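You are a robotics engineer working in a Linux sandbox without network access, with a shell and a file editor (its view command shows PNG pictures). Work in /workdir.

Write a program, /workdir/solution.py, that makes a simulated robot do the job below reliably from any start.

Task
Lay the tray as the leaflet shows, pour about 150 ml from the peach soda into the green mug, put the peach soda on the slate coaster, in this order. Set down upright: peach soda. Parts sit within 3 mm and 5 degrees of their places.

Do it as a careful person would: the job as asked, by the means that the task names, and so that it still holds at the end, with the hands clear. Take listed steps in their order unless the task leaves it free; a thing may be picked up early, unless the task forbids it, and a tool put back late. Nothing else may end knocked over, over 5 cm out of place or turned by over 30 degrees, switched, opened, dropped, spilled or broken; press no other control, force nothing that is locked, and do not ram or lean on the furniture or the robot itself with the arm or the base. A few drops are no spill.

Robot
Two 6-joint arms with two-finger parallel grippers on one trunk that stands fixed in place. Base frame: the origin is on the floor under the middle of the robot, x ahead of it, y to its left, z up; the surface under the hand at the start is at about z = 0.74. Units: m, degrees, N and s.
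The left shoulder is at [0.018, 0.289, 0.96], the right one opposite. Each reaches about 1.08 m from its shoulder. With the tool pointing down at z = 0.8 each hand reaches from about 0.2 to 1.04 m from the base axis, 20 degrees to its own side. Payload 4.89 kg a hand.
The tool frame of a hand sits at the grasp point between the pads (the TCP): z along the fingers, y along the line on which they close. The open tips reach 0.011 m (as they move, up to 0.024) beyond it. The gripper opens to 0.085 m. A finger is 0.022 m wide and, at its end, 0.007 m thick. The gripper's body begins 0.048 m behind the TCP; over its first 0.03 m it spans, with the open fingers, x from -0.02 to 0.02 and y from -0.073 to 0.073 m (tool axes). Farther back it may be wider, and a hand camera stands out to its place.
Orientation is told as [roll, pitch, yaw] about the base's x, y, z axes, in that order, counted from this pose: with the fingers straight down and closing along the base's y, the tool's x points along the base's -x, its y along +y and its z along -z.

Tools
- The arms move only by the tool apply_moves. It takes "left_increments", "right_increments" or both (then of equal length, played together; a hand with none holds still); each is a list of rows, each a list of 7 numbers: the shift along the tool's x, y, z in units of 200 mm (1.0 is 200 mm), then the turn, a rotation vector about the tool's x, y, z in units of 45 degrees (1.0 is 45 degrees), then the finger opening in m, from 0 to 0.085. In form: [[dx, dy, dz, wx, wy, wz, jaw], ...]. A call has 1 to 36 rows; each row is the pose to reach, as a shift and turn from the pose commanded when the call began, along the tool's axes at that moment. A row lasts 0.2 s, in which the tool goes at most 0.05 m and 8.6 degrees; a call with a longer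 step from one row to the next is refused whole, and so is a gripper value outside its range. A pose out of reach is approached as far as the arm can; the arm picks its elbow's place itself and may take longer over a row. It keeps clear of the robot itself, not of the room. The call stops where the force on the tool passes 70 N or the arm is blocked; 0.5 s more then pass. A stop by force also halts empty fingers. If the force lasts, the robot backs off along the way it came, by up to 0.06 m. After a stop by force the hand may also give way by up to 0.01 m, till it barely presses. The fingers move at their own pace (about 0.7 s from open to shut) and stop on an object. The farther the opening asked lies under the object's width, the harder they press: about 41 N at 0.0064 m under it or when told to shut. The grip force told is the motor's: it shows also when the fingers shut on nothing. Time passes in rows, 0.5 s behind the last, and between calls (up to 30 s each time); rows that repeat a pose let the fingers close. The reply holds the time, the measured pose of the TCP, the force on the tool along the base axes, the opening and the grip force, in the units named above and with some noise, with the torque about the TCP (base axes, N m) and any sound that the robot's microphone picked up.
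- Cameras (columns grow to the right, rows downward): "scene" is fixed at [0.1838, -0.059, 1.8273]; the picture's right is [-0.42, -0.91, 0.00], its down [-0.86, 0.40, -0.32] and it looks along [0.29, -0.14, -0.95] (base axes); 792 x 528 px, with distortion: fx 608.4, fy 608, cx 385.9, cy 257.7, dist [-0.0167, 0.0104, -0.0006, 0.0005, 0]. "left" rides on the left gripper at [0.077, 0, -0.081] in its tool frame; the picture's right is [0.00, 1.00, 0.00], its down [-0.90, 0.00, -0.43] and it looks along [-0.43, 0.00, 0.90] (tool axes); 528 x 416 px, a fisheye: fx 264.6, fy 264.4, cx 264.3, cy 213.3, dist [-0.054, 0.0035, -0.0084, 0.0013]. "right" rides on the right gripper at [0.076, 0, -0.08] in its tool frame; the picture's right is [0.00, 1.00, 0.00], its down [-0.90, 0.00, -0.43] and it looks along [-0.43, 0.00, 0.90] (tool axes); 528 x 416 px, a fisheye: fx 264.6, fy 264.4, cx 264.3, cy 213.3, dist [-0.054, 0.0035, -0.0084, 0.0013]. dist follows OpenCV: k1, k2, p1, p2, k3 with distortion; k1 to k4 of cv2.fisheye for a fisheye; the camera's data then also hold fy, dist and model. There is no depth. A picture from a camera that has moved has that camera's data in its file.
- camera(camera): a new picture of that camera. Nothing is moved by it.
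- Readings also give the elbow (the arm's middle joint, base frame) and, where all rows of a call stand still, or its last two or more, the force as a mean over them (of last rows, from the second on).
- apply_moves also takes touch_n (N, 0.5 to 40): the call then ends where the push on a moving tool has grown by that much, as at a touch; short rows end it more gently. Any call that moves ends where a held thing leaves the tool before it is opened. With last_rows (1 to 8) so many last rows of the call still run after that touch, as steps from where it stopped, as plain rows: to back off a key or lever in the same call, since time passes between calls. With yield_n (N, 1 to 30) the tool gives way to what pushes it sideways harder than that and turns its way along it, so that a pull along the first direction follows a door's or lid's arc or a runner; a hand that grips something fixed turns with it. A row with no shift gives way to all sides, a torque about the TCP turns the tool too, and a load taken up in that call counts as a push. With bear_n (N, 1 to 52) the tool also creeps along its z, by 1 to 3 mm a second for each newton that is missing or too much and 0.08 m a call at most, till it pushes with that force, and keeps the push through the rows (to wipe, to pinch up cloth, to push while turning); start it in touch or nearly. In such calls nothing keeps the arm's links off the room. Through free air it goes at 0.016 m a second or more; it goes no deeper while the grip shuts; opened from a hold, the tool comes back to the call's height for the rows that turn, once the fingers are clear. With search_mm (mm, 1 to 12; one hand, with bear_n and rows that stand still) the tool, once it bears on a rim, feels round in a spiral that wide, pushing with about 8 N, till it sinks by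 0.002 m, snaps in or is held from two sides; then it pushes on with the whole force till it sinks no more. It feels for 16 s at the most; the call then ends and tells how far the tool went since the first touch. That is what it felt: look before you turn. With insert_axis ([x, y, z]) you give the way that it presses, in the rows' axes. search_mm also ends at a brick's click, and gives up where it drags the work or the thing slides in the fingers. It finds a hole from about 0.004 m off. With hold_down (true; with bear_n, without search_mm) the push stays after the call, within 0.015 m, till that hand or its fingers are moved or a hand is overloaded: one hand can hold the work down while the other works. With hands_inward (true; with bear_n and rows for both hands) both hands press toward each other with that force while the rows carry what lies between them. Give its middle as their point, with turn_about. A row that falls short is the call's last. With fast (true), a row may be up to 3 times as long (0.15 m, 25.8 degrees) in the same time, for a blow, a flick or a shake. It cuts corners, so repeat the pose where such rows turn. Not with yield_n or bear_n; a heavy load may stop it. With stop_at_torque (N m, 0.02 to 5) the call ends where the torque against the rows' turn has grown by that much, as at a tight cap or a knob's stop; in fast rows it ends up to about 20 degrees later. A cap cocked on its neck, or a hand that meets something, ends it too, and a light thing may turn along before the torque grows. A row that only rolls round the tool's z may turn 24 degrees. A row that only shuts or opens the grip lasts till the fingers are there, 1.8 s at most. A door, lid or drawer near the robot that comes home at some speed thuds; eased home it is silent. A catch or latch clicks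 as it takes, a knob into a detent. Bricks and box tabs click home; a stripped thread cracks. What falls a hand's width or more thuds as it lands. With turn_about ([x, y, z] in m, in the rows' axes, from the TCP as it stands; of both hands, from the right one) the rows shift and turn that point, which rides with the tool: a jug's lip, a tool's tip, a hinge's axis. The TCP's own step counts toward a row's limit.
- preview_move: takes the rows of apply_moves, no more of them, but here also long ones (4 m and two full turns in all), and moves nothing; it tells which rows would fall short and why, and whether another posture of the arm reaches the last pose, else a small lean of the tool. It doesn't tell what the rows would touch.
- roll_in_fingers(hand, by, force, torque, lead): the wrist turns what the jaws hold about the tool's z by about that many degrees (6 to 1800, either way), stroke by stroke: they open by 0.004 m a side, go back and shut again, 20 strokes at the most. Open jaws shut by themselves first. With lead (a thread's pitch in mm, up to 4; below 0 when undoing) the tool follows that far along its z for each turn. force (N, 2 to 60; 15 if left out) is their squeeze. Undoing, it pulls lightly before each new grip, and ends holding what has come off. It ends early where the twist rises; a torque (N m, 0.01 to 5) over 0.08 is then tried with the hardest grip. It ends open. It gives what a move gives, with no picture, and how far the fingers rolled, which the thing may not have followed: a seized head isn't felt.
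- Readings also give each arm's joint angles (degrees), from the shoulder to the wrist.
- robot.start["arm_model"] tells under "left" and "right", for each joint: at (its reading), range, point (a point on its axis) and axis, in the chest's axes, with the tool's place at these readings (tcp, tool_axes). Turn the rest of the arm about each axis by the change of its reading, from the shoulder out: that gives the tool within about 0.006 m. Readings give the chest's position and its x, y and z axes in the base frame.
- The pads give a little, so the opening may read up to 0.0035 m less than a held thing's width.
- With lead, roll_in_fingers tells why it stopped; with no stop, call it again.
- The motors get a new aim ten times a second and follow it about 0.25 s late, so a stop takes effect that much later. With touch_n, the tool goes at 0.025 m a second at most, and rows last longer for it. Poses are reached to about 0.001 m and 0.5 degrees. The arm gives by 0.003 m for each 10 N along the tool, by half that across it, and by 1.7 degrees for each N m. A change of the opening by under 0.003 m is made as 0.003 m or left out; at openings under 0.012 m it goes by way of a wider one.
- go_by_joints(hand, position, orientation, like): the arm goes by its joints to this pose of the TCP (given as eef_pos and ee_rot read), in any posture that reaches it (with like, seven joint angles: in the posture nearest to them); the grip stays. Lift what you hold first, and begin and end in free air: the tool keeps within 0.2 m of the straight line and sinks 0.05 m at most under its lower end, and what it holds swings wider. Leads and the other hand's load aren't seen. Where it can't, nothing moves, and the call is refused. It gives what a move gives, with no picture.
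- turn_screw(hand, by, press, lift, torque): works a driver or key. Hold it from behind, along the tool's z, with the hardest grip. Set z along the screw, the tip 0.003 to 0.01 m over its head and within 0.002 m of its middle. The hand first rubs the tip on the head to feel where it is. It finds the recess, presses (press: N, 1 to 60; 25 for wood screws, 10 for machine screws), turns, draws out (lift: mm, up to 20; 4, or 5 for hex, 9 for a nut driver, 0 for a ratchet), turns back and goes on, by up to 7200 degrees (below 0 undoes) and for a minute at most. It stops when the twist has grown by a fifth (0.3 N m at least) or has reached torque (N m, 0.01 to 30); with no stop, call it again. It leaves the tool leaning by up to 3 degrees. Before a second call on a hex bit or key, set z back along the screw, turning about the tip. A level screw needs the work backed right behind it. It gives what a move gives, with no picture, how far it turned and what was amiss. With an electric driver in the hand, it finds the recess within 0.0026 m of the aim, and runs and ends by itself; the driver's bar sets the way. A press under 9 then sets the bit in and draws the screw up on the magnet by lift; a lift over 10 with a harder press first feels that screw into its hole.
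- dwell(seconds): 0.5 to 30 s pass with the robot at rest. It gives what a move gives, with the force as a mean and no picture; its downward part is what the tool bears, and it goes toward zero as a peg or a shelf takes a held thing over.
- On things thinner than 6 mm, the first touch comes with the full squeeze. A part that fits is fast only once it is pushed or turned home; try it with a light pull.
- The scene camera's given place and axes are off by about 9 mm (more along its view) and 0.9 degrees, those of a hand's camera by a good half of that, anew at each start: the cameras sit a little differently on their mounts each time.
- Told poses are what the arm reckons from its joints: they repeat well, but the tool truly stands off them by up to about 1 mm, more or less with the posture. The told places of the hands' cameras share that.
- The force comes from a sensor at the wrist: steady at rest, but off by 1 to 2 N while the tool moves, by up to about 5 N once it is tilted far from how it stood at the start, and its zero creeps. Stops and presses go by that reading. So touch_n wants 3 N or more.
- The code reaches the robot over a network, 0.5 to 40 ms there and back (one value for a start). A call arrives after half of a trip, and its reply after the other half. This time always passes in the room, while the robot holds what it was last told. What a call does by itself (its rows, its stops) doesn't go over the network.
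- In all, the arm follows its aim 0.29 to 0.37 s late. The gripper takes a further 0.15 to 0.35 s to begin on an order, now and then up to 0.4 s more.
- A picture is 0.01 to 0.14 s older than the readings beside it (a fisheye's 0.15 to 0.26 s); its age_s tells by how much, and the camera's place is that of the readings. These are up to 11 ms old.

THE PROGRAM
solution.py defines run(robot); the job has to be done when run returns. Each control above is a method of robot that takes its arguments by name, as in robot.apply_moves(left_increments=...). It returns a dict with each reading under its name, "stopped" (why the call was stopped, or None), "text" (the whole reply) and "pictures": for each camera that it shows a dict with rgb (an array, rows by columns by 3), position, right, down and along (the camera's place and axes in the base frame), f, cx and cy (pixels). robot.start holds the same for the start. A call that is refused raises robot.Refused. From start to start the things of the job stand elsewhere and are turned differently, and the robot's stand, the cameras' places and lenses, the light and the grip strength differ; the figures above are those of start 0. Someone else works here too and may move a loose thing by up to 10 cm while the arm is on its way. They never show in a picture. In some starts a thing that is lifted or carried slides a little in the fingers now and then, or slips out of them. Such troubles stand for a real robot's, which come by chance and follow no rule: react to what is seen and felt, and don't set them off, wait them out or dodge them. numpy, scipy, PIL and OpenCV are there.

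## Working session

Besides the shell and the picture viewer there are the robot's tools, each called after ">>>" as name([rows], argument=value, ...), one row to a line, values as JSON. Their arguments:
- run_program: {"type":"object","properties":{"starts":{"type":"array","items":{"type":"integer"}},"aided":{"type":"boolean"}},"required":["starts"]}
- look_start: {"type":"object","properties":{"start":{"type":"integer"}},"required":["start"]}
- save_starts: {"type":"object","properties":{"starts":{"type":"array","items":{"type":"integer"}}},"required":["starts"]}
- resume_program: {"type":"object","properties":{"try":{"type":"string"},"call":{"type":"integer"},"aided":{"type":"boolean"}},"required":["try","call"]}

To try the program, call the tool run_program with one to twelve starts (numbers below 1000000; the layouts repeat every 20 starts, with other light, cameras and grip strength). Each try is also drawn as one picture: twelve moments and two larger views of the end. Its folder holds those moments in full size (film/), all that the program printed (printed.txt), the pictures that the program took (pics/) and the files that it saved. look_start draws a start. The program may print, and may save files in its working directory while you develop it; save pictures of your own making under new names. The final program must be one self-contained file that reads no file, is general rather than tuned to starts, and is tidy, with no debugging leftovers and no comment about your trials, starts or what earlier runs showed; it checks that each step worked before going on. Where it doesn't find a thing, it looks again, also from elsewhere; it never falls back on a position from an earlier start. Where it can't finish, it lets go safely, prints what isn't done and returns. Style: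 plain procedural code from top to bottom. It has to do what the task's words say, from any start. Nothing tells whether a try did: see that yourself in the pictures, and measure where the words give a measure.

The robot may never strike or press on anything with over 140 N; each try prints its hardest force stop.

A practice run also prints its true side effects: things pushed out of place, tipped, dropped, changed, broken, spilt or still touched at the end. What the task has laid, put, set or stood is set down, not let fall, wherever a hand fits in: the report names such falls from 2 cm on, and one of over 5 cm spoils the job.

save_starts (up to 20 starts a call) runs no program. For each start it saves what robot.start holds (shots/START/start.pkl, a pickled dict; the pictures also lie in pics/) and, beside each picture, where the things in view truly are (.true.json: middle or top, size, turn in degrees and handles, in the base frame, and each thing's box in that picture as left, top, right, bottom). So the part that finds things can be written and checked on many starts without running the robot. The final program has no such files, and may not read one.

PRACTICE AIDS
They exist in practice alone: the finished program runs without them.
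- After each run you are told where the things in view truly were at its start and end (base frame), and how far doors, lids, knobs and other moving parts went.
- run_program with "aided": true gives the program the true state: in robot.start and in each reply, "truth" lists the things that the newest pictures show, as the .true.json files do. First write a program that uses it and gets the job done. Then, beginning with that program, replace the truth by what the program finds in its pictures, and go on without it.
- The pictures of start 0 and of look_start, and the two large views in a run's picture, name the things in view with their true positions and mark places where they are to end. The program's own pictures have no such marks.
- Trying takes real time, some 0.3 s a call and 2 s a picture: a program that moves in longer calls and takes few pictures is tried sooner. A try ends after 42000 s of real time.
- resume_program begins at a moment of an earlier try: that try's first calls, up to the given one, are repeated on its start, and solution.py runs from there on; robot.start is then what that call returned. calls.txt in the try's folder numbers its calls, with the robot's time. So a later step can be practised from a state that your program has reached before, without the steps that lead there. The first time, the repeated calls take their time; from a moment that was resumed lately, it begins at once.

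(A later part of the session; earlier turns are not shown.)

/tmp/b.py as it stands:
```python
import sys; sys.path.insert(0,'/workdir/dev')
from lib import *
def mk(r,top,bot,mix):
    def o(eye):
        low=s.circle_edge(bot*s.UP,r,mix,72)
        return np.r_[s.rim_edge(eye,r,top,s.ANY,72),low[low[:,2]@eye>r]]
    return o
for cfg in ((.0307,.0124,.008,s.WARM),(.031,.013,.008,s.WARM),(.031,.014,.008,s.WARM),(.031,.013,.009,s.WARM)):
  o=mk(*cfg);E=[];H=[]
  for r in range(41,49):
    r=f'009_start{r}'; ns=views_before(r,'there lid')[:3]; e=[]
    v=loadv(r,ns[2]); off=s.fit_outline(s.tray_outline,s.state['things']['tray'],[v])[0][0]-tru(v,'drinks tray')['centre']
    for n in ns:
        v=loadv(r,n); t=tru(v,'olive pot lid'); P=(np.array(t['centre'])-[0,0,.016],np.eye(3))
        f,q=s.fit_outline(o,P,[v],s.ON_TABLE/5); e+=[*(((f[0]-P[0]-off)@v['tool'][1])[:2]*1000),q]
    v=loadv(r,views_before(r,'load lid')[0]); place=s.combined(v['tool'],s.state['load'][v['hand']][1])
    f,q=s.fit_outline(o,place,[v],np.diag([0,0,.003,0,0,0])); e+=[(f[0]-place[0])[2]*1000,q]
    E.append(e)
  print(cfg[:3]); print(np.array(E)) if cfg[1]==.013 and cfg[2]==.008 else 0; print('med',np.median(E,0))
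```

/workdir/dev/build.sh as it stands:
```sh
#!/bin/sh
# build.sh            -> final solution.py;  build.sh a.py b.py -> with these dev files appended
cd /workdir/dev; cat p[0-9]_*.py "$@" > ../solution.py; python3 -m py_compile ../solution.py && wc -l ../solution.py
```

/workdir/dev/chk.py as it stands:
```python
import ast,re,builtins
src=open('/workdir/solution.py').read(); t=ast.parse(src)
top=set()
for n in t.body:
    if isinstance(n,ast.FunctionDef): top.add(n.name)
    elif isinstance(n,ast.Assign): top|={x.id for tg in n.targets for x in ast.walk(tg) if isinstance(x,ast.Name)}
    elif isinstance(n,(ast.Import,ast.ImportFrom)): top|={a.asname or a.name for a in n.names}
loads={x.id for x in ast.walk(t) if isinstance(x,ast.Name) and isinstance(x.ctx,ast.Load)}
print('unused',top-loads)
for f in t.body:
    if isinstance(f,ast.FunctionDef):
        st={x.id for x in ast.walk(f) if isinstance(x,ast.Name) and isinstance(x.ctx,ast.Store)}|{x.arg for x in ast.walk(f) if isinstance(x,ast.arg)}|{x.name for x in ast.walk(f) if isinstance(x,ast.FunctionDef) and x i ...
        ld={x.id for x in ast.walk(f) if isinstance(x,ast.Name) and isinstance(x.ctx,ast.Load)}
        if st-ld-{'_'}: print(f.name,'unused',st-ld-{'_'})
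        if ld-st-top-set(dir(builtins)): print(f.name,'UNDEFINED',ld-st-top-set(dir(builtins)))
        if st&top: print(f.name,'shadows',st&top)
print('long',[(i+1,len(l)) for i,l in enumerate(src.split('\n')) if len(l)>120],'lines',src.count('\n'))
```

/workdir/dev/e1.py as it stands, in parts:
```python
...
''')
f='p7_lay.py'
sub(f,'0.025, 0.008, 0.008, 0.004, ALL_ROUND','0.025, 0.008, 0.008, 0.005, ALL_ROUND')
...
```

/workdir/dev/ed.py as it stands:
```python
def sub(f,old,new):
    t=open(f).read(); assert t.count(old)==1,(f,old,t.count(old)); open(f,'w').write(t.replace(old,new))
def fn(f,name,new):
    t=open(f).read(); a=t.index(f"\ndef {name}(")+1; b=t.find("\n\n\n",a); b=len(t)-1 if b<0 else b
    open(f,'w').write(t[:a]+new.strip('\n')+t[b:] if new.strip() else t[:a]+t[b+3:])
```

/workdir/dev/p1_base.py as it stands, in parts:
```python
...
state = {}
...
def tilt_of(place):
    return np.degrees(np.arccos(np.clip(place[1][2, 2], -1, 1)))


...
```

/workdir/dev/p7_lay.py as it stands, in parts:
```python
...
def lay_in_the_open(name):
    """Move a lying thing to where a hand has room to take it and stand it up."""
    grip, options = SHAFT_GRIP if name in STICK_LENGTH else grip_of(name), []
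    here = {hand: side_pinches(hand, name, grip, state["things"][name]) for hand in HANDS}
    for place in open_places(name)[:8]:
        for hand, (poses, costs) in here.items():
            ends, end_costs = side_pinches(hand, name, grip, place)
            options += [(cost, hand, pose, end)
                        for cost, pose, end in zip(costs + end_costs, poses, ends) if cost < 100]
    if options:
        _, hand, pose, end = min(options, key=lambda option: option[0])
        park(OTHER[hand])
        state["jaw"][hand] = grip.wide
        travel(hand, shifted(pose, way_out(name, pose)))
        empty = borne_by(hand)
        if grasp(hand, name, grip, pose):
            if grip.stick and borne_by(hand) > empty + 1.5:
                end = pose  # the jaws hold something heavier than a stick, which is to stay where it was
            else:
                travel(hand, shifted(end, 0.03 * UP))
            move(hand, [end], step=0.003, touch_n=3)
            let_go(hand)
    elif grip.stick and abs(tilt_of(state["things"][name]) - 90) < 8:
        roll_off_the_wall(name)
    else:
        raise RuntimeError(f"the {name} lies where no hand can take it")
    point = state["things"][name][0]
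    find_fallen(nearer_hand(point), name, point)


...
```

>>> resume_program(try="048_start184", call=292, aided=true)

```text
start 184: the program ran to its end; ended at 707 s after 10 calls; force stops 0; side effects: none; picture: runs/049_start184/film.png
truly, at the start (base frame, m): cork saucer middle [0.651, 0.282, 0.748], turned 110.0 degrees; cork saucer middle [0.529, -0.314, 0.748], turned 32.0 degrees; green mug middle [0.935, 0.351, 0.784], turned -82.0 degrees; lime slice middle [0.554, 0.397, 0.78], turned 19.0 degrees; olive pot middle [0.543, -0.125, 0.765], turned 15.0 degrees; olive pot lid middle [0.684, -0.283, 0.756], turned -4.0 degrees; steel straw middle [0.826, 0.214, 0.826], turned -70.0 degrees; stirrer middle [0.792, 0.308, 0.816], turned -70.0 degrees; olive pick middle [0.809, 0.261, 0.792], turned -70.0 degrees; peach soda middle [0.739, -0.404, 0.847], turned 81.0 degrees; slate coaster top [0.83, -0.286, 0.748], turned -93.0 degrees; drinks tray middle [0.69, 0.0, 0.76], turned -90.0 degrees
truly, at the end (base frame, m): cork saucer middle [0.672, 0.072, 0.757], turned 81.0 degrees; cork saucer middle [0.672, -0.072, 0.757], turned 62.0 degrees; green mug middle [0.672, 0.089, 0.797], turned 90.0 degrees; lime slice middle [0.707, 0.072, 0.841], turned 0.0 degrees; olive pot middle [0.673, -0.071, 0.778], turned 45.0 degrees; olive pot lid middle [0.672, -0.072, 0.811], turned 23.0 degrees; steel straw middle [0.76, 0.219, 0.768], turned 140.0 degrees; stirrer middle [0.754, -0.002, 0.826], turned -145.0 degrees; olive pick middle [0.763, -0.057, 0.761], turned -172.0 degrees; peach soda middle [0.739, -0.404, 0.847], turned 81.0 degrees; slate coaster top [0.83, -0.286, 0.748], turned -93.0 degrees; drinks tray middle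 [0.69, 0.0, 0.76], turned -90.0 degrees; leaflet middle [1.019, 0.006, 0.873], turned -96.0 degrees; slate coaster middle [0.83, -0.286, 0.744], turned -93.0 degrees; straw block middle [0.808, 0.263, 0.758], turned -70.0 degrees
FAILED the pick lies where no hand can take it
```

>>> resume_program(try="048_start182", call=260, aided=true)

```text
start 182: the program ran to its end; ended at 906 s after 80 calls; force stops 0; side effects: none; picture: runs/050_start182/film.png
truly, at the start (base frame, m): cork saucer middle [0.46, 0.135, 0.748], turned -133.0 degrees; cork saucer middle [0.611, -0.23, 0.748], turned -87.0 degrees; green mug middle [0.658, 0.373, 0.784], turned 87.0 degrees; lime slice middle [0.478, 0.399, 0.78], turned 19.0 degrees; olive pot middle [0.481, -0.151, 0.765], turned 143.0 degrees; olive pot lid middle [0.822, -0.21, 0.756], turned 114.0 degrees; steel straw middle [0.776, 0.261, 0.826], turned -89.0 degrees; stirrer middle [0.774, 0.361, 0.816], turned -89.0 degrees; olive pick middle [0.775, 0.311, 0.792], turned -89.0 degrees; peach soda middle [0.643, -0.406, 0.847], turned -75.0 degrees; slate coaster top [0.759, -0.333, 0.748], turned -89.0 degrees
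truly, at the end (base frame, m): cork saucer middle [0.623, 0.122, 0.757], turned -148.0 degrees; cork saucer middle [0.623, -0.022, 0.757], turned -72.0 degrees; green mug middle [0.624, 0.139, 0.797], turned 90.0 degrees; lime slice middle [0.658, 0.121, 0.841], turned -1.0 degrees; olive pot middle [0.623, -0.022, 0.778], turned 158.0 degrees; olive pot lid middle [0.623, -0.022, 0.811], turned 110.0 degrees; steel straw middle [0.8, 0.16, 0.784], turned -93.0 degrees; stirrer middle [0.738, -0.005, 0.747], turned -177.0 degrees; olive pick middle [0.689, -0.068, 0.817], turned -147.0 degrees; peach soda middle [0.643, -0.406, 0.847], turned -75.0 degrees; slate coaster top [0.759, -0.333, 0.748], turned -89.0 degrees; drinks tray middle [0.64, 0.05, 0.76], turned -90.0 degrees; leaflet middle [0.929, 0.068, 0.873], turned -86.0 degrees; slate coaster middle [0.759, -0.333, 0.744], turned -89.0 degrees; straw block middle [0.775, 0.31, 0.758], turned -89.0 degrees
FAILED the pick was not found
```

```bash
cd /workdir/runs; for d in $(ls -d 049_* 05*_* 2>/dev/null); do echo == $d; grep -E "!!|bears|jaw|SITS" $d/log.txt | grep -v -E "fallen [a-z]+ 1 |slat" | sed -E 's/ +/ /g' | cut -c1-130 | head -22; done
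```

```text
== 049_start184
 706.8 !!fallen pick 3 [765.5 -56.4 754.6] tilt 77.2 yaw 94.7 | err [ 2.5 0.6 -6.4] ttilt 87
 706.8 !!lay in the open pick
== 050_start182
 628.2 !!fallen pick 3 None
 668.0 !!fallen pick 3 None
 712.2 !!fallen pick 3 None
 743.8 !!fallen pick 3 None
 778.9 !!fallen pick 3 None
 831.1 !!fallen pick 3 None
 868.2 !!fallen pick 3 None
 905.5 !!fallen pick 3 None
```

```bash
cd /workdir/dev; python3 - <<'EOF'
from ed import *
sub('p7_lay.py','''elif grip.stick and abs(tilt_of(state["things"][name]) - 90) < 8:''','''elif grip.stick:''')
EOF
./build.sh hooks.py x20.py
```

```text
2090 ../solution.py
```

>>> resume_program(try="048_start184", call=292, aided=true)

```text
start 184: the program ran to its end; ended at 704 s after 10 calls; force stops 0; side effects: none; picture: runs/051_start184/film.png
truly, at the start (base frame, m): cork saucer middle [0.651, 0.282, 0.748], turned 110.0 degrees; cork saucer middle [0.529, -0.314, 0.748], turned 32.0 degrees; green mug middle [0.935, 0.351, 0.784], turned -82.0 degrees; lime slice middle [0.554, 0.397, 0.78], turned 19.0 degrees; olive pot middle [0.543, -0.125, 0.765], turned 15.0 degrees; olive pot lid middle [0.684, -0.283, 0.756], turned -4.0 degrees; steel straw middle [0.826, 0.214, 0.826], turned -70.0 degrees; stirrer middle [0.792, 0.308, 0.816], turned -70.0 degrees; olive pick middle [0.809, 0.261, 0.792], turned -70.0 degrees; peach soda middle [0.739, -0.404, 0.847], turned 81.0 degrees; slate coaster top [0.83, -0.286, 0.748], turned -93.0 degrees; drinks tray middle [0.69, 0.0, 0.76], turned -90.0 degrees
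truly, at the end (base frame, m): cork saucer middle [0.672, 0.072, 0.757], turned 81.0 degrees; cork saucer middle [0.672, -0.072, 0.757], turned 62.0 degrees; green mug middle [0.672, 0.089, 0.797], turned 90.0 degrees; lime slice middle [0.707, 0.072, 0.841], turned 0.0 degrees; olive pot middle [0.673, -0.071, 0.778], turned 45.0 degrees; olive pot lid middle [0.672, -0.072, 0.811], turned 23.0 degrees; steel straw middle [0.76, 0.219, 0.768], turned 140.0 degrees; stirrer middle [0.754, -0.002, 0.826], turned -145.0 degrees; olive pick middle [0.763, -0.057, 0.761], turned -172.0 degrees; peach soda middle [0.739, -0.404, 0.847], turned 81.0 degrees; slate coaster top [0.83, -0.286, 0.748], turned -93.0 degrees; drinks tray middle [0.69, 0.0, 0.76], turned -90.0 degrees; leaflet middle [1.019, 0.006, 0.873], turned -96.0 degrees; slate coaster middle [0.83, -0.286, 0.744], turned -93.0 degrees; straw block middle [0.808, 0.263, 0.758], turned -70.0 degrees
FAILED the pick lies where no hand can get at it
```

```bash
cd /workdir/runs; d=$(ls -d 0*_start184 | tail -1); echo == $d; grep -E "!!|bears|jaw|SITS|TOUCH" $d/log.txt | grep -v -E "fallen [a-z]+ 1 |slat" | sed -E 's/ +/ /g' | cut -c1-130 | head -40
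```

```text
== 051_start184
 704.2 !!fallen pick 3 [762.9 -57.9 763.2] tilt 88.8 yaw 91.0 | err [-0.1 -0.9 2.2] ttilt 87
 704.2 !!lay in the open pick
 704.2 !!roll pick
```

```bash
cd /workdir/dev; printf "\nwrapped('borne_by',lambda r,h:log('  bears',r))\n" > x21.py; ./build.sh hooks.py x21.py x18.py
```

```text
2091 ../solution.py
```

>>> resume_program(try="034_start171", call=201, aided=true)

```text
refused: try: one of 047_start171, 048_start180, 048_start184, 048_start187, 048_start185, 048_start186, 048_start183, 048_start181, 048_start182, 049_start184, 050_start182, 051_start184
```

```bash
cd /workdir/runs; d=$(ls -d 0*_start171 | tail -1); echo == $d; grep -E "!!|bears|SITS" $d/log.txt | grep -v -E "fallen [a-z]+ 1 |slat" | sed -E 's/ +/ /g' | cut -c1-130 | head -20; cd ../dev; ./build.sh; python3 chk.py; mkdir -p bak12; cp p[0-9]_*.py bak12/; cp ../solution.py bak12/
```

```text
== 047_start171
 430.5 !!fallen stirrer 3 [743.8 125.1 746.7] tilt 87.8 yaw -83.3 | err [-1.2 1.1 -0.3] ttilt 88
 430.5 !!lay in the open stirrer
 430.5 !!push stirrer
 489.6 !!fallen stirrer 3 [765.2 127.4 746.7] tilt 87.8 yaw -83.5 | err [-0.8 1.4 -0.3] ttilt 88
 489.6 !!lay in the open stirrer
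 552.2 !!fallen stirrer 3 [ 447.4 -226.2 746.7] tilt 87.8 yaw -53.6 | err [-2.6 -0.2 -0.3] ttilt 88
 589.6 !!SITS NOT stirrer 0.83 [ 0. -0.2 0. ] tilt 2.1
 601.8 SITS stirrer 0.13 [-0.1 -0.2 0. ] tilt 0.3
2010 ../solution.py
unused {'run'}
pads_outline unused {'eye'}
run UNDEFINED {'trouble'}
long [] lines 2010
```

```bash
cd /workdir/dev; grep -E "^(1|2|200|201|202) " ../runs/047_start171/calls.txt | cut -c1-80; head -3 ../runs/047_start171/calls.txt | cut -c1-160; ./build.sh hooks.py x21.py x18.py
```

```text
1 2.6 s apply_moves
2 2.6 s camera
200 410.4 s apply_moves
201 410.5 s camera
202 411.5 s dwell
1 2.6 s apply_moves
2 2.6 s camera
3 6.3 s apply_moves
2091 ../solution.py
```

>>> resume_program(try="047_start171", call=201, aided=true)

```text
start 171: the program ran to its end; ended at 659 s after 97 calls; force stops 0; side effects: none; picture: runs/052_start171/film.png
truly, at the start (base frame, m): cork saucer middle [0.562, 0.312, 0.748], turned 47.0 degrees; cork saucer middle [0.462, -0.203, 0.748], turned 170.0 degrees; green mug middle [0.867, 0.396, 0.784], turned 60.0 degrees; lime slice middle [0.475, 0.493, 0.78], turned -29.0 degrees; olive pot middle [0.654, -0.227, 0.765], turned -43.0 degrees; olive pot lid middle [0.511, -0.412, 0.756], turned -64.0 degrees; steel straw middle [0.661, 0.3, 0.826], turned -91.0 degrees; stirrer middle [0.662, 0.4, 0.816], turned -91.0 degrees; olive pick middle [0.661, 0.35, 0.792], turned -91.0 degrees; peach soda middle [0.467, 0.07, 0.847], turned -53.0 degrees; slate coaster top [0.69, -0.359, 0.748], turned 162.0 degrees; garnish dish middle [0.506, 0.476, 0.76], turned -119.0 degrees; straw block middle [0.661, 0.35, 0.758], turned -91.0 degrees
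truly, at the end (base frame, m): cork saucer middle [0.623, 0.122, 0.757], turned 17.0 degrees; cork saucer middle [0.623, -0.023, 0.757], turned -174.0 degrees; green mug middle [0.622, 0.14, 0.797], turned 90.0 degrees; lime slice middle [0.656, 0.122, 0.841], turned -1.0 degrees; olive pot middle [0.623, -0.023, 0.778], turned -37.0 degrees; olive pot lid middle [0.623, -0.024, 0.811], turned -33.0 degrees; steel straw middle [0.7, 0.18, 0.835], turned -75.0 degrees; stirrer middle [0.701, 0.05, 0.826], turned -114.0 degrees; olive pick middle [0.66, 0.35, 0.792], turned -91.0 degrees; peach soda middle [0.467, 0.07, 0.847], turned -53.0 degrees; slate coaster top [0.69, -0.359, 0.748], turned 162.0 degrees; drinks tray middle [0.64, 0.05, 0.76], turned -90.0 degrees; leaflet middle [0.897, 0.093, 0.873], turned -91.0 degrees; straw block middle [0.66, 0.35, 0.758], turned -91.0 degrees; bottle cap middle [0.571, -0.294, 0.748], turned -164.0 degrees; garnish dish middle [0.506, 0.476, 0.76], turned -119.0 degrees
The stirrer slipped out of the fingers.
done
```

```bash
cd /workdir/runs; d=$(ls -d 0*_start171 | tail -1); echo == $d; grep -E "!!|bears|SITS" $d/log.txt | grep -v -E "fallen [a-z]+ 1 |slat" | sed -E 's/ +/ /g' | cut -c1-130 | head -20; cd ../dev; ./build.sh; cmp ../solution.py bak12/solution.py && echo final-build
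```

```text
== 052_start171
 431.0 !!fallen stirrer 3 [743.8 125.3 746.7] tilt 87.8 yaw -83.3 | err [-1.2 1.3 -0.3] ttilt 88
 431.0 !!lay in the open stirrer
 431.0 !!push stirrer
 493.3 !!fallen stirrer 3 [762.9 127.7 746.7] tilt 87.8 yaw -84.1 | err [-1.1 1.7 -0.3] ttilt 88
 493.3 !!lay in the open stirrer
 515.5 bears 0.2
 524.5 bears 1.3
 529.7 !!SLID stirrer [1.3 0.6 1.7] ttilt 90
 561.9 !!fallen stirrer 3 [ 446.1 -227.8 746.7] tilt 87.8 yaw -24.8 | err [-1.9 0.2 -0.3] ttilt 88
 579.6 move right off [-0.8 0.6 -1. ] F [-1.7 -2.8 2. ] !!stopped in row 4 (right hand): the held thing left the tool; the command
 598.0 !!fallen stirrer 3 [ 451.6 -230.2 746.7] tilt 87.8 yaw -25.6 | err [-2.4 -0.2 -0.3] ttilt 88
 621.0 !!SLID stirrer [ 1.5 -0.5 2. ] ttilt 0
 633.9 !!SITS NOT stirrer 1.05 [0. 0. 0.] tilt 2.6
 645.8 !!SITS NOT stirrer 0.73 [ 0.1 -0.1 0. ] tilt 1.8
 659.4 SITS stirrer 0.32 [ 0. -0. 0.] tilt 0.7
2010 ../solution.py
final-build
```

```bash
cd /workdir/dev; sed -i 's/borne_by(hand) > empty + 1.5/borne_by(hand) > empty + 2.5/' p7_lay.py; ./build.sh; python3 chk.py; cp p[0-9]_*.py ../solution.py bak12/
```

```text
2010 ../solution.py
unused {'run'}
pads_outline unused {'eye'}
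run UNDEFINED {'trouble'}
long [] lines 2010
```

>>> run_program(starts=[240,241,242,243,244,245,246,247,248,249])

```text
start 240: the program ran to its end; ended at 463 s after 278 calls; force stops 0; side effects: none; picture: runs/053_start240/film.png
truly, at the start (base frame, m): cork saucer middle [0.383, -0.147, 0.748], turned 12.0 degrees; cork saucer middle [0.43, -0.349, 0.748], turned -68.0 degrees; green mug middle [0.414, 0.201, 0.784], turned 110.0 degrees; lime slice middle [0.415, 0.323, 0.78], turned 10.0 degrees; olive pot middle [0.54, -0.302, 0.765], turned 19.0 degrees; olive pot lid middle [0.404, -0.49, 0.756], turned 7.0 degrees; steel straw middle [0.547, 0.196, 0.826], turned -102.0 degrees; stirrer middle [0.567, 0.294, 0.816], turned -102.0 degrees; olive pick middle [0.557, 0.245, 0.792], turned -102.0 degrees; peach soda middle [0.587, -0.585, 0.847], turned -112.0 degrees; slate coaster top [0.573, -0.442, 0.748], turned 87.0 degrees; straw block middle [0.557, 0.245, 0.758], turned -102.0 degrees; garnish dish middle [0.45, 0.329, 0.76], turned -80.0 degrees; slate coaster middle [0.573, -0.442, 0.744], turned 87.0 degrees; drinks tray middle [0.54, -0.05, 0.76], turned -90.0 degrees
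truly, at the end (base frame, m): cork saucer middle [0.523, 0.022, 0.757], turned 27.0 degrees; cork saucer middle [0.523, -0.121, 0.757], turned -22.0 degrees; green mug middle [0.524, 0.04, 0.797], turned 89.0 degrees; lime slice middle [0.558, 0.023, 0.841], turned 0.0 degrees; olive pot middle [0.523, -0.122, 0.778], turned 39.0 degrees; olive pot lid middle [0.523, -0.122, 0.811], turned 65.0 degrees; steel straw middle [0.601, 0.08, 0.835], turned -120.0 degrees; stirrer middle [0.601, -0.05, 0.825], turned 165.0 degrees; olive pick middle [0.601, -0.179, 0.802], turned -135.0 degrees; peach soda middle [0.574, -0.442, 0.855], turned -109.0 degrees; slate coaster top [0.573, -0.442, 0.748], turned 87.0 degrees; bottle cap middle [0.478, -0.564, 0.748], turned 154.0 degrees
About 151 ml are in the mug.
The tray is laid, the soda is poured and the bottle stands on the coaster.

start 241: the program ran to its end; ended at 465 s after 294 calls; force stops 0; side effects: none; picture: runs/053_start241/film.png
truly, at the start (base frame, m): cork saucer middle [0.432, 0.07, 0.748], turned -115.0 degrees; cork saucer middle [0.701, -0.287, 0.748], turned -147.0 degrees; green mug middle [0.544, 0.219, 0.784], turned 95.0 degrees; lime slice middle [0.612, 0.369, 0.78], turned -2.0 degrees; olive pot middle [0.464, -0.138, 0.765], turned 138.0 degrees; olive pot lid middle [0.565, -0.297, 0.756], turned -97.0 degrees; steel straw middle [0.667, 0.171, 0.826], turned -110.0 degrees; stirrer middle [0.7, 0.265, 0.816], turned -110.0 degrees; olive pick middle [0.683, 0.218, 0.792], turned -110.0 degrees; peach soda middle [0.536, -0.417, 0.847], turned -114.0 degrees; slate coaster top [0.71, -0.457, 0.748], turned -108.0 degrees
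truly, at the end (base frame, m): cork saucer middle [0.623, 0.022, 0.757], turned -115.0 degrees; cork saucer middle [0.623, -0.121, 0.757], turned -116.0 degrees; green mug middle [0.623, 0.04, 0.797], turned 90.0 degrees; lime slice middle [0.658, 0.024, 0.841], turned 0.0 degrees; olive pot middle [0.624, -0.121, 0.778], turned 155.0 degrees; olive pot lid middle [0.625, -0.121, 0.811], turned -63.0 degrees; steel straw middle [0.701, 0.08, 0.835], turned -120.0 degrees; stirrer middle [0.701, -0.051, 0.825], turned 163.0 degrees; olive pick middle [0.701, -0.18, 0.801], turned -135.0 degrees; peach soda middle [0.712, -0.458, 0.855], turned -89.0 degrees; slate coaster top [0.71, -0.457, 0.748], turned -108.0 degrees; bottle cap middle [0.485, -0.534, 0.748], turned -159.0 degrees
About 151 ml are in the mug.
The tray is laid, the soda is poured and the bottle stands on the coaster.

start 242: the program ran to its end; ended at 457 s after 280 calls; force stops 0; side effects: none; picture: runs/053_start242/film.png
truly, at the start (base frame, m): cork saucer middle [0.46, 0.135, 0.748], turned -133.0 degrees; cork saucer middle [0.611, -0.229, 0.748], turned -87.0 degrees; green mug middle [0.658, 0.374, 0.784], turned 87.0 degrees; lime slice middle [0.477, 0.399, 0.78], turned 19.0 degrees; olive pot middle [0.481, -0.15, 0.765], turned 143.0 degrees; olive pot lid middle [0.822, -0.209, 0.756], turned 114.0 degrees; steel straw middle [0.776, 0.261, 0.826], turned -89.0 degrees; stirrer middle [0.774, 0.361, 0.816], turned -89.0 degrees; olive pick middle [0.775, 0.311, 0.792], turned -89.0 degrees; peach soda middle [0.643, -0.406, 0.847], turned -75.0 degrees; slate coaster top [0.76, -0.332, 0.748], turned -89.0 degrees; garnish dish middle [0.511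, 0.411, 0.76], turned -71.0 degrees; drinks tray middle [0.64, 0.05, 0.76], turned -90.0 degrees; straw block middle [0.775, 0.311, 0.758], turned -89.0 degrees
truly, at the end (base frame, m): cork saucer middle [0.623, 0.122, 0.757], turned -149.0 degrees; cork saucer middle [0.623, -0.022, 0.757], turned -72.0 degrees; green mug middle [0.622, 0.14, 0.797], turned 90.0 degrees; lime slice middle [0.657, 0.123, 0.841], turned 0.0 degrees; olive pot middle [0.623, -0.022, 0.778], turned 159.0 degrees; olive pot lid middle [0.623, -0.022, 0.811], turned 124.0 degrees; steel straw middle [0.701, 0.18, 0.835], turned -75.0 degrees; stirrer middle [0.701, 0.05, 0.825], turned 180.0 degrees; olive pick middle [0.7, -0.08, 0.801], turned -121.0 degrees; peach soda middle [0.761, -0.334, 0.855], turned -70.0 degrees; slate coaster top [0.76, -0.332, 0.748], turned -89.0 degrees; short slat middle [0.445, -0.99, 0.765], turned -90.0 degrees
About 151 ml are in the mug.
The tray is laid, the soda is poured and the bottle stands on the coaster.

start 243: the program ran to its end; ended at 491 s after 282 calls; force stops 0; side effects: none; picture: runs/053_start243/film.png
truly, at the start (base frame, m): cork saucer middle [0.661, 0.379, 0.748], turned 157.0 degrees; cork saucer middle [0.558, -0.194, 0.748], turned 91.0 degrees; green mug middle [0.849, 0.557, 0.784], turned 51.0 degrees; lime slice middle [0.495, 0.41, 0.78], turned -14.0 degrees; olive pot middle [0.657, -0.127, 0.765], turned 159.0 degrees; olive pot lid middle [0.823, -0.182, 0.756], turned -144.0 degrees; steel straw middle [0.793, 0.339, 0.826], turned -105.0 degrees; stirrer middle [0.819, 0.435, 0.816], turned -105.0 degrees; olive pick middle [0.806, 0.387, 0.792], turned -105.0 degrees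; peach soda middle [0.561, -0.349, 0.847], turned -162.0 degrees; slate coaster top [0.679, -0.312, 0.748], turned 6.0 degrees; garnish dish middle [0.53, 0.402, 0.76], turned -104.0 degrees
truly, at the end (base frame, m): cork saucer middle [0.672, 0.171, 0.757], turned 113.0 degrees; cork saucer middle [0.673, 0.027, 0.757], turned 76.0 degrees; green mug middle [0.672, 0.19, 0.797], turned 91.0 degrees; lime slice middle [0.705, 0.102, 0.758], turned 93.0 degrees; olive pot middle [0.673, 0.028, 0.778], turned -162.0 degrees; olive pot lid middle [0.673, 0.027, 0.811], turned -115.0 degrees; steel straw middle [0.751, 0.23, 0.835], turned -90.0 degrees; stirrer middle [0.75, 0.1, 0.825], turned 178.0 degrees; olive pick middle [0.75, -0.03, 0.801], turned -137.0 degrees; peach soda middle [0.682, -0.312, 0.855], turned -134.0 degrees; slate coaster top [0.679, -0.312, 0.748], turned 6.0 degrees; short slat middle [0.495, -0.94, 0.765], turned -90.0 degrees
About 148 ml are in the mug.
Stopped, as the lime lies where no hand can take it. Not done: the last check.

start 244: the program ran to its end; ended at 485 s after 288 calls; force stops 0; side effects: none; picture: runs/053_start244/film.png
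truly, at the start (base frame, m): cork saucer middle [0.651, 0.281, 0.748], turned 110.0 degrees; cork saucer middle [0.528, -0.314, 0.748], turned 31.0 degrees; green mug middle [0.935, 0.35, 0.784], turned -82.0 degrees; lime slice middle [0.554, 0.397, 0.78], turned 19.0 degrees; olive pot middle [0.543, -0.126, 0.765], turned 15.0 degrees; olive pot lid middle [0.684, -0.283, 0.756], turned -4.0 degrees; steel straw middle [0.826, 0.214, 0.826], turned -70.0 degrees; stirrer middle [0.792, 0.308, 0.816], turned -70.0 degrees; olive pick middle [0.809, 0.261, 0.792], turned -70.0 degrees; peach soda middle [0.738, -0.404, 0.847], turned 81.0 degrees; slate coaster top [0.83, -0.287, 0.748], turned -93.0 degrees; garnish dish middle [0.588, 0.408, 0.76], turned -71.0 degrees
truly, at the end (base frame, m): cork saucer middle [0.674, 0.071, 0.757], turned 81.0 degrees; cork saucer middle [0.673, -0.072, 0.757], turned 62.0 degrees; green mug middle [0.674, 0.089, 0.797], turned 90.0 degrees; lime slice middle [0.709, 0.071, 0.841], turned 0.0 degrees; olive pot middle [0.674, -0.072, 0.778], turned 44.0 degrees; olive pot lid middle [0.674, -0.072, 0.811], turned 20.0 degrees; steel straw middle [0.751, 0.129, 0.835], turned -66.0 degrees; stirrer middle [0.751, -0.001, 0.825], turned -45.0 degrees; olive pick middle [0.751, -0.13, 0.801], turned -105.0 degrees; peach soda middle [0.831, -0.286, 0.855], turned 86.0 degrees; slate coaster top [0.83, -0.287, 0.748], turned -93.0 degrees
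About 154 ml are in the mug.
The tray is laid, the soda is poured and the bottle stands on the coaster.

start 245: the program ran to its end; ended at 502 s after 291 calls; force stops 0; side effects: none; picture: runs/053_start245/film.png
truly, at the start (base frame, m): cork saucer middle [0.458, 0.241, 0.748], turned -81.0 degrees; cork saucer middle [0.467, -0.018, 0.748], turned 11.0 degrees; green mug middle [0.578, 0.371, 0.784], turned -101.0 degrees; lime slice middle [0.428, 0.485, 0.78], turned -2.0 degrees; olive pot middle [0.755, -0.272, 0.765], turned 15.0 degrees; olive pot lid middle [0.776, -0.112, 0.756], turned 0.0 degrees; steel straw middle [0.699, 0.351, 0.826], turned -101.0 degrees; stirrer middle [0.718, 0.449, 0.816], turned -101.0 degrees; olive pick middle [0.708, 0.4, 0.792], turned -101.0 degrees; peach soda middle [0.5, -0.282, 0.847], turned -150.0 degrees; slate coaster top [0.628, -0.239, 0.748], turned 7.0 degrees; straw block middle [0.708, 0.4, 0.758], turned -101.0 degrees; garnish dish middle [0.463, 0.483, 0.76], turned -92.0 degrees; slate coaster middle [0.628, -0.239, 0.744], turned 7.0 degrees; drinks tray middle [0.64, 0.1, 0.76], turned -90.0 degrees
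truly, at the end (base frame, m): cork saucer middle [0.624, 0.173, 0.757], turned -96.0 degrees; cork saucer middle [0.622, 0.028, 0.757], turned 10.0 degrees; green mug middle [0.623, 0.189, 0.797], turned 90.0 degrees; lime slice middle [0.658, 0.172, 0.841], turned 0.0 degrees; olive pot middle [0.622, 0.028, 0.778], turned 40.0 degrees; olive pot lid middle [0.622, 0.028, 0.811], turned 20.0 degrees; steel straw middle [0.701, 0.23, 0.835], turned -90.0 degrees; stirrer middle [0.701, 0.1, 0.825], turned 180.0 degrees; olive pick middle [0.701, -0.03, 0.801], turned -120.0 degrees; peach soda middle [0.628, -0.239, 0.855], turned 138.0 degrees; slate coaster top [0.628, -0.239, 0.748], turned 7.0 degrees; short slat middle [0.445, -0.94, 0.765], turned -90.0 degrees; garnish dish middle [0.463, 0.483, 0.76], turned -92.0 degrees; short slat middle [0.505, -0.94, 0.765], turned -90.0 degrees
About 151 ml are in the mug.
The tray is laid, the soda is poured and the bottle stands on the coaster.

start 246: the program ran to its end; ended at 450 s after 291 calls; force stops 0; side effects: none; picture: runs/053_start246/film.png
truly, at the start (base frame, m): cork saucer middle [0.533, 0.384, 0.748], turned -84.0 degrees; cork saucer middle [0.506, -0.097, 0.748], turned -86.0 degrees; green mug middle [0.644, 0.397, 0.784], turned 79.0 degrees; lime slice middle [0.523, 0.56, 0.78], turned 10.0 degrees; olive pot middle [0.538, 0.101, 0.765], turned -59.0 degrees; olive pot lid middle [0.845, -0.1, 0.756], turned 136.0 degrees; steel straw middle [0.776, 0.425, 0.826], turned -71.0 degrees; stirrer middle [0.744, 0.52, 0.816], turned -71.0 degrees; olive pick middle [0.76, 0.472, 0.792], turned -71.0 degrees; peach soda middle [0.539, -0.298, 0.847], turned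 42.0 degrees; slate coaster top [0.701, -0.203, 0.748], turned 20.0 degrees; garnish dish middle [0.558, 0.567, 0.76], turned -80.0 degrees; straw block middle [0.76, 0.472, 0.758], turned -71.0 degrees
truly, at the end (base frame, m): cork saucer middle [0.674, 0.222, 0.757], turned -70.0 degrees; cork saucer middle [0.673, 0.078, 0.757], turned -72.0 degrees; green mug middle [0.674, 0.24, 0.797], turned 90.0 degrees; lime slice middle [0.71, 0.222, 0.841], turned 0.0 degrees; olive pot middle [0.673, 0.079, 0.778], turned -74.0 degrees; olive pot lid middle [0.672, 0.079, 0.811], turned 159.0 degrees; steel straw middle [0.751, 0.279, 0.835], turned -45.0 degrees; stirrer middle [0.751, 0.15, 0.825], turned -180.0 degrees; olive pick middle [0.751, 0.02, 0.801], turned -105.0 degrees; peach soda middle [0.701, -0.203, 0.855], turned 74.0 degrees; slate coaster top [0.701, -0.203, 0.748], turned 20.0 degrees; short slat middle [0.495, -0.89, 0.765], turned -90.0 degrees; garnish dish middle [0.558, 0.567, 0.76], turned -80.0 degrees; short slat middle [0.555, -0.89, 0.765], turned -90.0 degrees
About 148 ml are in the mug.
The tray is laid, the soda is poured and the bottle stands on the coaster.

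start 247: the program ran to its end; ended at 479 s after 289 calls; force stops 0; side effects: none; picture: runs/053_start247/film.png
truly, at the start (base frame, m): cork saucer middle [0.379, 0.067, 0.748], turned -130.0 degrees; cork saucer middle [0.376, -0.352, 0.748], turned 126.0 degrees; green mug middle [0.537, 0.301, 0.784], turned -119.0 degrees; lime slice middle [0.335, 0.265, 0.78], turned 2.0 degrees; olive pot middle [0.369, -0.125, 0.765], turned -107.0 degrees; olive pot lid middle [0.491, -0.319, 0.756], turned 74.0 degrees; steel straw middle [0.64, 0.19, 0.826], turned -90.0 degrees; stirrer middle [0.64, 0.29, 0.816], turned -90.0 degrees; olive pick middle [0.64, 0.24, 0.792], turned -90.0 degrees; peach soda middle [0.446, -0.522, 0.847], turned -134.0 degrees; slate coaster top [0.68, -0.432, 0.748], turned -95.0 degrees; straw block middle [0.64, 0.24, 0.758], turned -90.0 degrees
truly, at the end (base frame, m): cork saucer middle [0.524, 0.022, 0.757], turned -145.0 degrees; cork saucer middle [0.523, -0.123, 0.757], turned -144.0 degrees; green mug middle [0.524, 0.04, 0.797], turned 90.0 degrees; lime slice middle [0.558, 0.022, 0.841], turned 0.0 degrees; olive pot middle [0.523, -0.122, 0.778], turned -96.0 degrees; olive pot lid middle [0.523, -0.123, 0.811], turned 90.0 degrees; steel straw middle [0.6, 0.08, 0.835], turned -91.0 degrees; stirrer middle [0.601, -0.05, 0.825], turned -45.0 degrees; olive pick middle [0.6, -0.18, 0.801], turned -121.0 degrees; peach soda middle [0.681, -0.432, 0.855], turned 157.0 degrees; slate coaster top [0.68, -0.432, 0.748], turned -95.0 degrees; bottle cap middle [0.452, -0.62, 0.748], turned 166.0 degrees
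About 156 ml are in the mug.
The tray is laid, the soda is poured and the bottle stands on the coaster.

start 248: the program ran to its end; ended at 446 s after 274 calls; force stops 0; side effects: none; picture: runs/053_start248/film.png
truly, at the start (base frame, m): cork saucer middle [0.661, 0.484, 0.748], turned -9.0 degrees; cork saucer middle [0.366, -0.151, 0.748], turned 125.0 degrees; green mug middle [0.37, 0.212, 0.784], turned 105.0 degrees; lime slice middle [0.415, 0.339, 0.78], turned 29.0 degrees; olive pot middle [0.609, -0.183, 0.765], turned 120.0 degrees; olive pot lid middle [0.653, -0.342, 0.756], turned 175.0 degrees; steel straw middle [0.604, 0.27, 0.826], turned -62.0 degrees; stirrer middle [0.556, 0.358, 0.816], turned -62.0 degrees; olive pick middle [0.58, 0.314, 0.792], turned -62.0 degrees; peach soda middle [0.377, -0.294, 0.847], turned 45.0 degrees; slate coaster top [0.522, -0.358, 0.748], turned 83.0 degrees; straw block middle [0.58, 0.314, 0.758], turned -62.0 degrees; garnish dish middle [0.446, 0.357, 0.76], turned -61.0 degrees; drinks tray middle [0.54, 0.05, 0.76], turned -90.0 degrees
truly, at the end (base frame, m): cork saucer middle [0.523, 0.121, 0.757], turned -64.0 degrees; cork saucer middle [0.522, -0.022, 0.757], turned 125.0 degrees; green mug middle [0.524, 0.138, 0.797], turned 90.0 degrees; lime slice middle [0.558, 0.121, 0.841], turned 0.0 degrees; olive pot middle [0.522, -0.022, 0.778], turned 150.0 degrees; olive pot lid middle [0.522, -0.022, 0.811], turned -153.0 degrees; steel straw middle [0.601, 0.18, 0.835], turned -76.0 degrees; stirrer middle [0.601, 0.05, 0.825], turned -45.0 degrees; olive pick middle [0.603, -0.08, 0.802], turned -90.0 degrees; peach soda middle [0.52, -0.36, 0.855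], turned -26.0 degrees; slate coaster top [0.522, -0.358, 0.748], turned 83.0 degrees; short slat middle [0.345, -0.99, 0.765], turned -90.0 degrees; short slat middle [0.405, -0.99, 0.765], turned -90.0 degrees
About 156 ml are in the mug.
The tray is laid, the soda is poured and the bottle stands on the coaster.

start 249: the program ran to its end; ended at 485 s after 285 calls; force stops 0; side effects: none; picture: runs/053_start249/film.png
truly, at the start (base frame, m): cork saucer middle [0.648, 0.286, 0.748], turned -101.0 degrees; cork saucer middle [0.698, -0.229, 0.748], turned 125.0 degrees; green mug middle [0.75, 0.432, 0.784], turned 105.0 degrees; lime slice middle [0.534, 0.463, 0.78], turned 17.0 degrees; olive pot middle [0.557, -0.014, 0.765], turned -97.0 degrees; olive pot lid middle [0.909, -0.202, 0.756], turned -121.0 degrees; steel straw middle [0.847, 0.257, 0.826], turned -101.0 degrees; stirrer middle [0.867, 0.355, 0.816], turned -101.0 degrees; olive pick middle [0.857, 0.306, 0.792], turned -101.0 degrees; peach soda middle [0.653, -0.349, 0.847], turned -41.0 degrees; slate coaster top [0.887, -0.338, 0.748], turned -79.0 degrees
truly, at the end (base frame, m): cork saucer middle [0.724, 0.122, 0.757], turned -85.0 degrees; cork saucer middle [0.723, -0.022, 0.757], turned 140.0 degrees; green mug middle [0.723, 0.139, 0.797], turned 90.0 degrees; lime slice middle [0.758, 0.122, 0.841], turned 0.0 degrees; olive pot middle [0.723, -0.022, 0.778], turned -97.0 degrees; olive pot lid middle [0.723, -0.022, 0.811], turned -127.0 degrees; steel straw middle [0.801, 0.18, 0.835], turned -90.0 degrees; stirrer middle [0.801, 0.05, 0.825], turned 178.0 degrees; olive pick middle [0.8, -0.08, 0.801], turned -135.0 degrees; peach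 soda middle [0.89, -0.339, 0.855], turned -45.0 degrees; slate coaster top [0.887, -0.338, 0.748], turned -79.0 degrees
About 139 ml are in the mug.
The tray is laid, the soda is poured and the bottle stands on the coaster.
```

```bash
cd /workdir/dev; cat p8_pour.py; ls ../runs/053_start243/pics/*.png | tail -42 | xargs -n1 basename | tr '\n' ' '; cut -c1-200 pics.py
```

```text
# ---------------------------------------------------------------- pouring

WANTED_ML, MUG_FLOOR, FOAM_SECONDS = 150.0, 0.01, 10.0
# The bottle's lip by its tilt: how far it stays short of the mug's middle, and how high over the rim.
LIP_TILTS = (0, 30, 50, 65, 75, 85, 95)
LIP_SHORT = (0.06, 0.025, 0.006, 0.006, 0.006, 0.006, 0.008)
LIP_HIGH = (0.23, 0.16, 0.09, 0.046, 0.03, 0.021, 0.018)
SAFE_TILT, FIRST_TILT, LAST_TILT, ML_PER_DEGREE = 55.0, 66.0, 105.0, 18.0


def mug_radius(height):
    return np.interp(height, [MUG_FLOOR, MUG_HEIGHT], [0.0284, 0.0339])


def wall_blueness(view, heights):
    """How blue the mug's far wall looks along rings at these heights, away from the lime."""
    mug = state["things"]["mug"][0]
    around = heading(bearing(mug - camera_pose(view)[0]) - SIDE[view["hand"]] * np.linspace(-20, 50, 29))
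    wall = mug + mug_radius(heights)[:, None, None] * around + heights[:, None, None] * UP
    return sample(view["image"], project(view, wall)) @ [0.0, -0.55, 1.0]


def ml_in_mug(view, empty):
    """The amount in the mug, from the height up to which its wall looks bluer than in the empty mug.

    The stream and its drops are bluer too, so the least changed part of each ring counts.
    """
    heights = np.arange(0.002, 0.0855, 0.0005)
    change = np.percentile(wall_blueness(view, heights) - wall_blueness(empty, heights), 30, axis=1)
    steps = [min(change[k - 8:k].mean(), np.median(change[:k]) + 0.04) - change[k + 1:k + 9].mean()
             for k in range(8, len(heights) - 8)]
    if max(steps) < 0.03:
        return 0.0
    wet_below = np.cumsum(np.clip(change / 0.04 - 1, -1, 1))[8:-8]
    k = 8 + int(np.argmax(steps + 0.0003 * wet_below))
    wet, dry = change[k - 8:k - 4].mean(), change[k + 5:k + 9].mean()
    level = heights[k - 6] + 0.0005 * (np.clip((change[k - 6:k + 7] - dry) / max(wet - dry, 0.01), 0, 1).sum() - 0.5)
    return max(1e6 * np.pi * mug_radius((level + MUG_FLOOR) / 2) ** 2 * (level - MUG_FLOOR), 1.0)


def pouring_poses(hand, yaw, tilts):
    """The poses in which the bottle is tilted so far toward yaw, its lip over the mug and beside the lime."""
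    _, (point, axes) = state["load"][hand]
    aim = state["things"]["mug"][0] + MUG_HEIGHT * UP - 0.004 * SIDE[hand] * heading(yaw + 90)
    poses = []
    for tilt in tilts:
        lip = aim - np.interp(tilt, LIP_TILTS, LIP_SHORT) * heading(yaw) + np.interp(tilt, LIP_TILTS, LIP_HIGH) * UP
        pose = pose_of(lip, turn(UP, yaw) @ turn(Y, tilt) @ axes.T)
        poses.append(shifted(pose, -tool_axes(pose) @ (point + axes @ [BOTTLE_MOUTH, 0.0, BOTTLE_HEIGHT])))
    return np.array(poses)


def tilt_bottle(hand, yaw, tilt, rest=0):
    start = tilt_of(combined(measured(hand), state["load"][hand][1]))
    tilts = np.linspace(start, tilt, 2 + int(abs(tilt - start) / 7))[1:]
    go(hand, pouring_poses(hand, yaw, tilts), step=0.049, swing=8.4, rest=rest)


def pouring_yaw(hand):
    def cost(yaw):
        poses = pouring_poses(hand, yaw, LIP_TILTS)
        return awkwardness(hand, poses, state["jaw"][hand], ["mug"], 0.0 * UP).max() + abs(abs(yaw) - 50) / 10
    return min(-SIDE[hand] * np.arange(20, 61, 5), key=cost)


def watch(watcher, point, busy):
    """Look at a point from its side with the free hand, clear of the other hand's busy poses."""
    side = SIDE[watcher]
    poses = np.array([pose_at(point + [ahead, side * aside, 1.3 * aside - 0.02], 0, 0, -side * 30)
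                      for aside in np.arange(0.11, 0.2, 0.01) for ahead in (0.04, 0.07, 0.01)])
    room = clearance(watcher, poses, hand_balls(WIDE), other_poses=busy)
    return look_from(watcher, poses[np.argmax(np.minimum(room, 0.02) - (slack(watcher, poses) < 0))])


def pour(hand, yaw, empty, tilt, poured):
    """Tilt the bottle on, watching the level, till the mug holds enough; then tilt back. Returns the last tilt."""
    tilt_bottle(hand, yaw, tilt)
    history = [(state["reply"]["t"] - 0.8, poured)] * 2
    while True:
        check_load(hand)
        seen = ml_in_mug(take_view(OTHER[hand]), empty)
        level_lost = poured > 0.6 * WANTED_ML and seen < poured - 20
        poured = np.clip(seen, poured - 3, poured + 35)
        history.append((state["reply"]["t"], poured))
        rate = max((poured - history[-3][1]) / (history[-1][0] - history[-3][0]), 0.0)
        missing = WANTED_ML + 1.5 - poured
        if missing <= 0.45 * rate or level_lost or tilt >= LAST_TILT or len(history) > 60:
            break
        wanted_rate = np.clip((missing - 1.1 * rate) / 1.5, 10, 20)
        tilt += np.clip(0.75 * rate / ML_PER_DEGREE + 0.5 * (wanted_rate ** 0.5 - rate ** 0.5), -1.5, 2.5)
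        tilt_bottle(hand, yaw, tilt)
    tilt_bottle(hand, yaw, SAFE_TILT)
    return tilt


def held_by_the_middle(hand):
    check_load(hand)
    foot, axes = state["load"][hand][1]
    return -foot @ axes[:, 2] < GRIPS["bottle"].height + 0.012


def fetch(name):
    """Bring the bottle to the mug. Where it slides far down on the way, set it back and take it anew."""
    for _ in range(4):
        hand = take(name)
        if held_by_the_middle(hand):
            yaw = pouring_yaw(hand)
            travel(hand, pouring_poses(hand, yaw, [0])[0], rest=2)
            if held_by_the_middle(hand):
                return hand, yaw
        put_back(hand)
    raise RuntimeError(f"the {name} keeps sliding in the fingers")


def serve(name):
    """Take the bottle and pour the wanted amount into the mug."""
    hand, yaw = fetch(name)
    watcher = OTHER[hand]
    view = watch(watcher, state["things"]["mug"][0] + MUG_HEIGHT * UP, pouring_poses(hand, yaw, LIP_TILTS))
    if not still_there("mug", [view], 0.4):
        raise RuntimeError("the mug is not under the bottle")
    try:
        tilt_bottle(hand, yaw, SAFE_TILT, rest=2)
        check_load(hand)
        tilt_bottle(hand, yaw, SAFE_TILT)
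        empty, tilt, poured = take_view(watcher), FIRST_TILT, 0.0
        for _ in range(3):
            if poured < WANTED_ML - 15:
                tilt = pour(hand, yaw, empty, tilt, poured) - 3
                poured = ml_in_mug(take_view(watcher), empty)
            if poured < WANTED_ML - 15:
                wait(FOAM_SECONDS)
                poured = ml_in_mug(take_view(watcher), empty)
    finally:
        if is_holding(hand):
            tilt_bottle(hand, yaw, 0)
    print(f"About {poured:.0f} ml are in the mug.")
    if poured < 0.7 * WANTED_ML:
        raise RuntimeError("too little soda came out of the bottle")
    park(watcher)


246_right.png 247_left.png 249_right.png 250_left.png 252_right.png 253_left.png 255_right.png 256_left.png 258_right.png 259_left.png 261_right.png 262_left.png 264_right.png 265_left.png 267_right.png 268_left.png 270_right.png 271_left.png 273_right.png 274_left.png 276_right.png 277_left.png 280_right.png 281_left.png 283_right.png 284_left.png 286_right.png 287_left.png 289_right.png 290_left.png 292_right.png 293_left.png 295_right.png 296_left.png 298_left.png 302_right.png 309_right.png 312_left.png 314_left.png 317_left.png 319_left.png 321_left.png # pics.py RUN x y z radius [half] : crops of a point from the pictures of an unhooked run taken within radius of it
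import sys,glob,json,cv2,numpy as np
from mont import mont
run=sys.argv[1]; P=np.array(sys.argv[2:5],float); R=float(sys.argv[5]); half=int(sys.argv[6]) if len(sys.argv)>6 else 70; ims=[]
for f in sorted(glob.glob(f'/workdir/runs/{run}/pics/*t.json')):
    c=json.load(open(f)); d=P-c['position']
    if np.linalg.norm(d)>R: continue
    l=np.array([c['right'],c['down'],c['along']])@d; a=np.arctan2(np.hypot(*l[:2]),l[2])
    if a>.9: continue
    u=(np.array([c['cx'],c['cy']])+c['f']*l[:2]/np.hypot(*l[:2])*a*(1+c['dist'][0]*a*a)).astype(int)
    im=cv2.copyMakeBorder(cv2.imread(f[:-4]+'png'),200,200,200,200,0)[u[1]+200-half:u[1]+200+half,u[0]+200-half:u[0]+200+half]
    im=cv2.convertScaleAbs(cv2.resize(im,(300,300),interpolation=cv2.INTER_CUBIC),alpha=1.5); cv2.putText(im,f.split('/')[-1][:-5],(3,15),0,.5,(255,255,255),1); ims.append(im)
mont(ims[:15],'/tmp/a1.png',5); print(len(ims))
```

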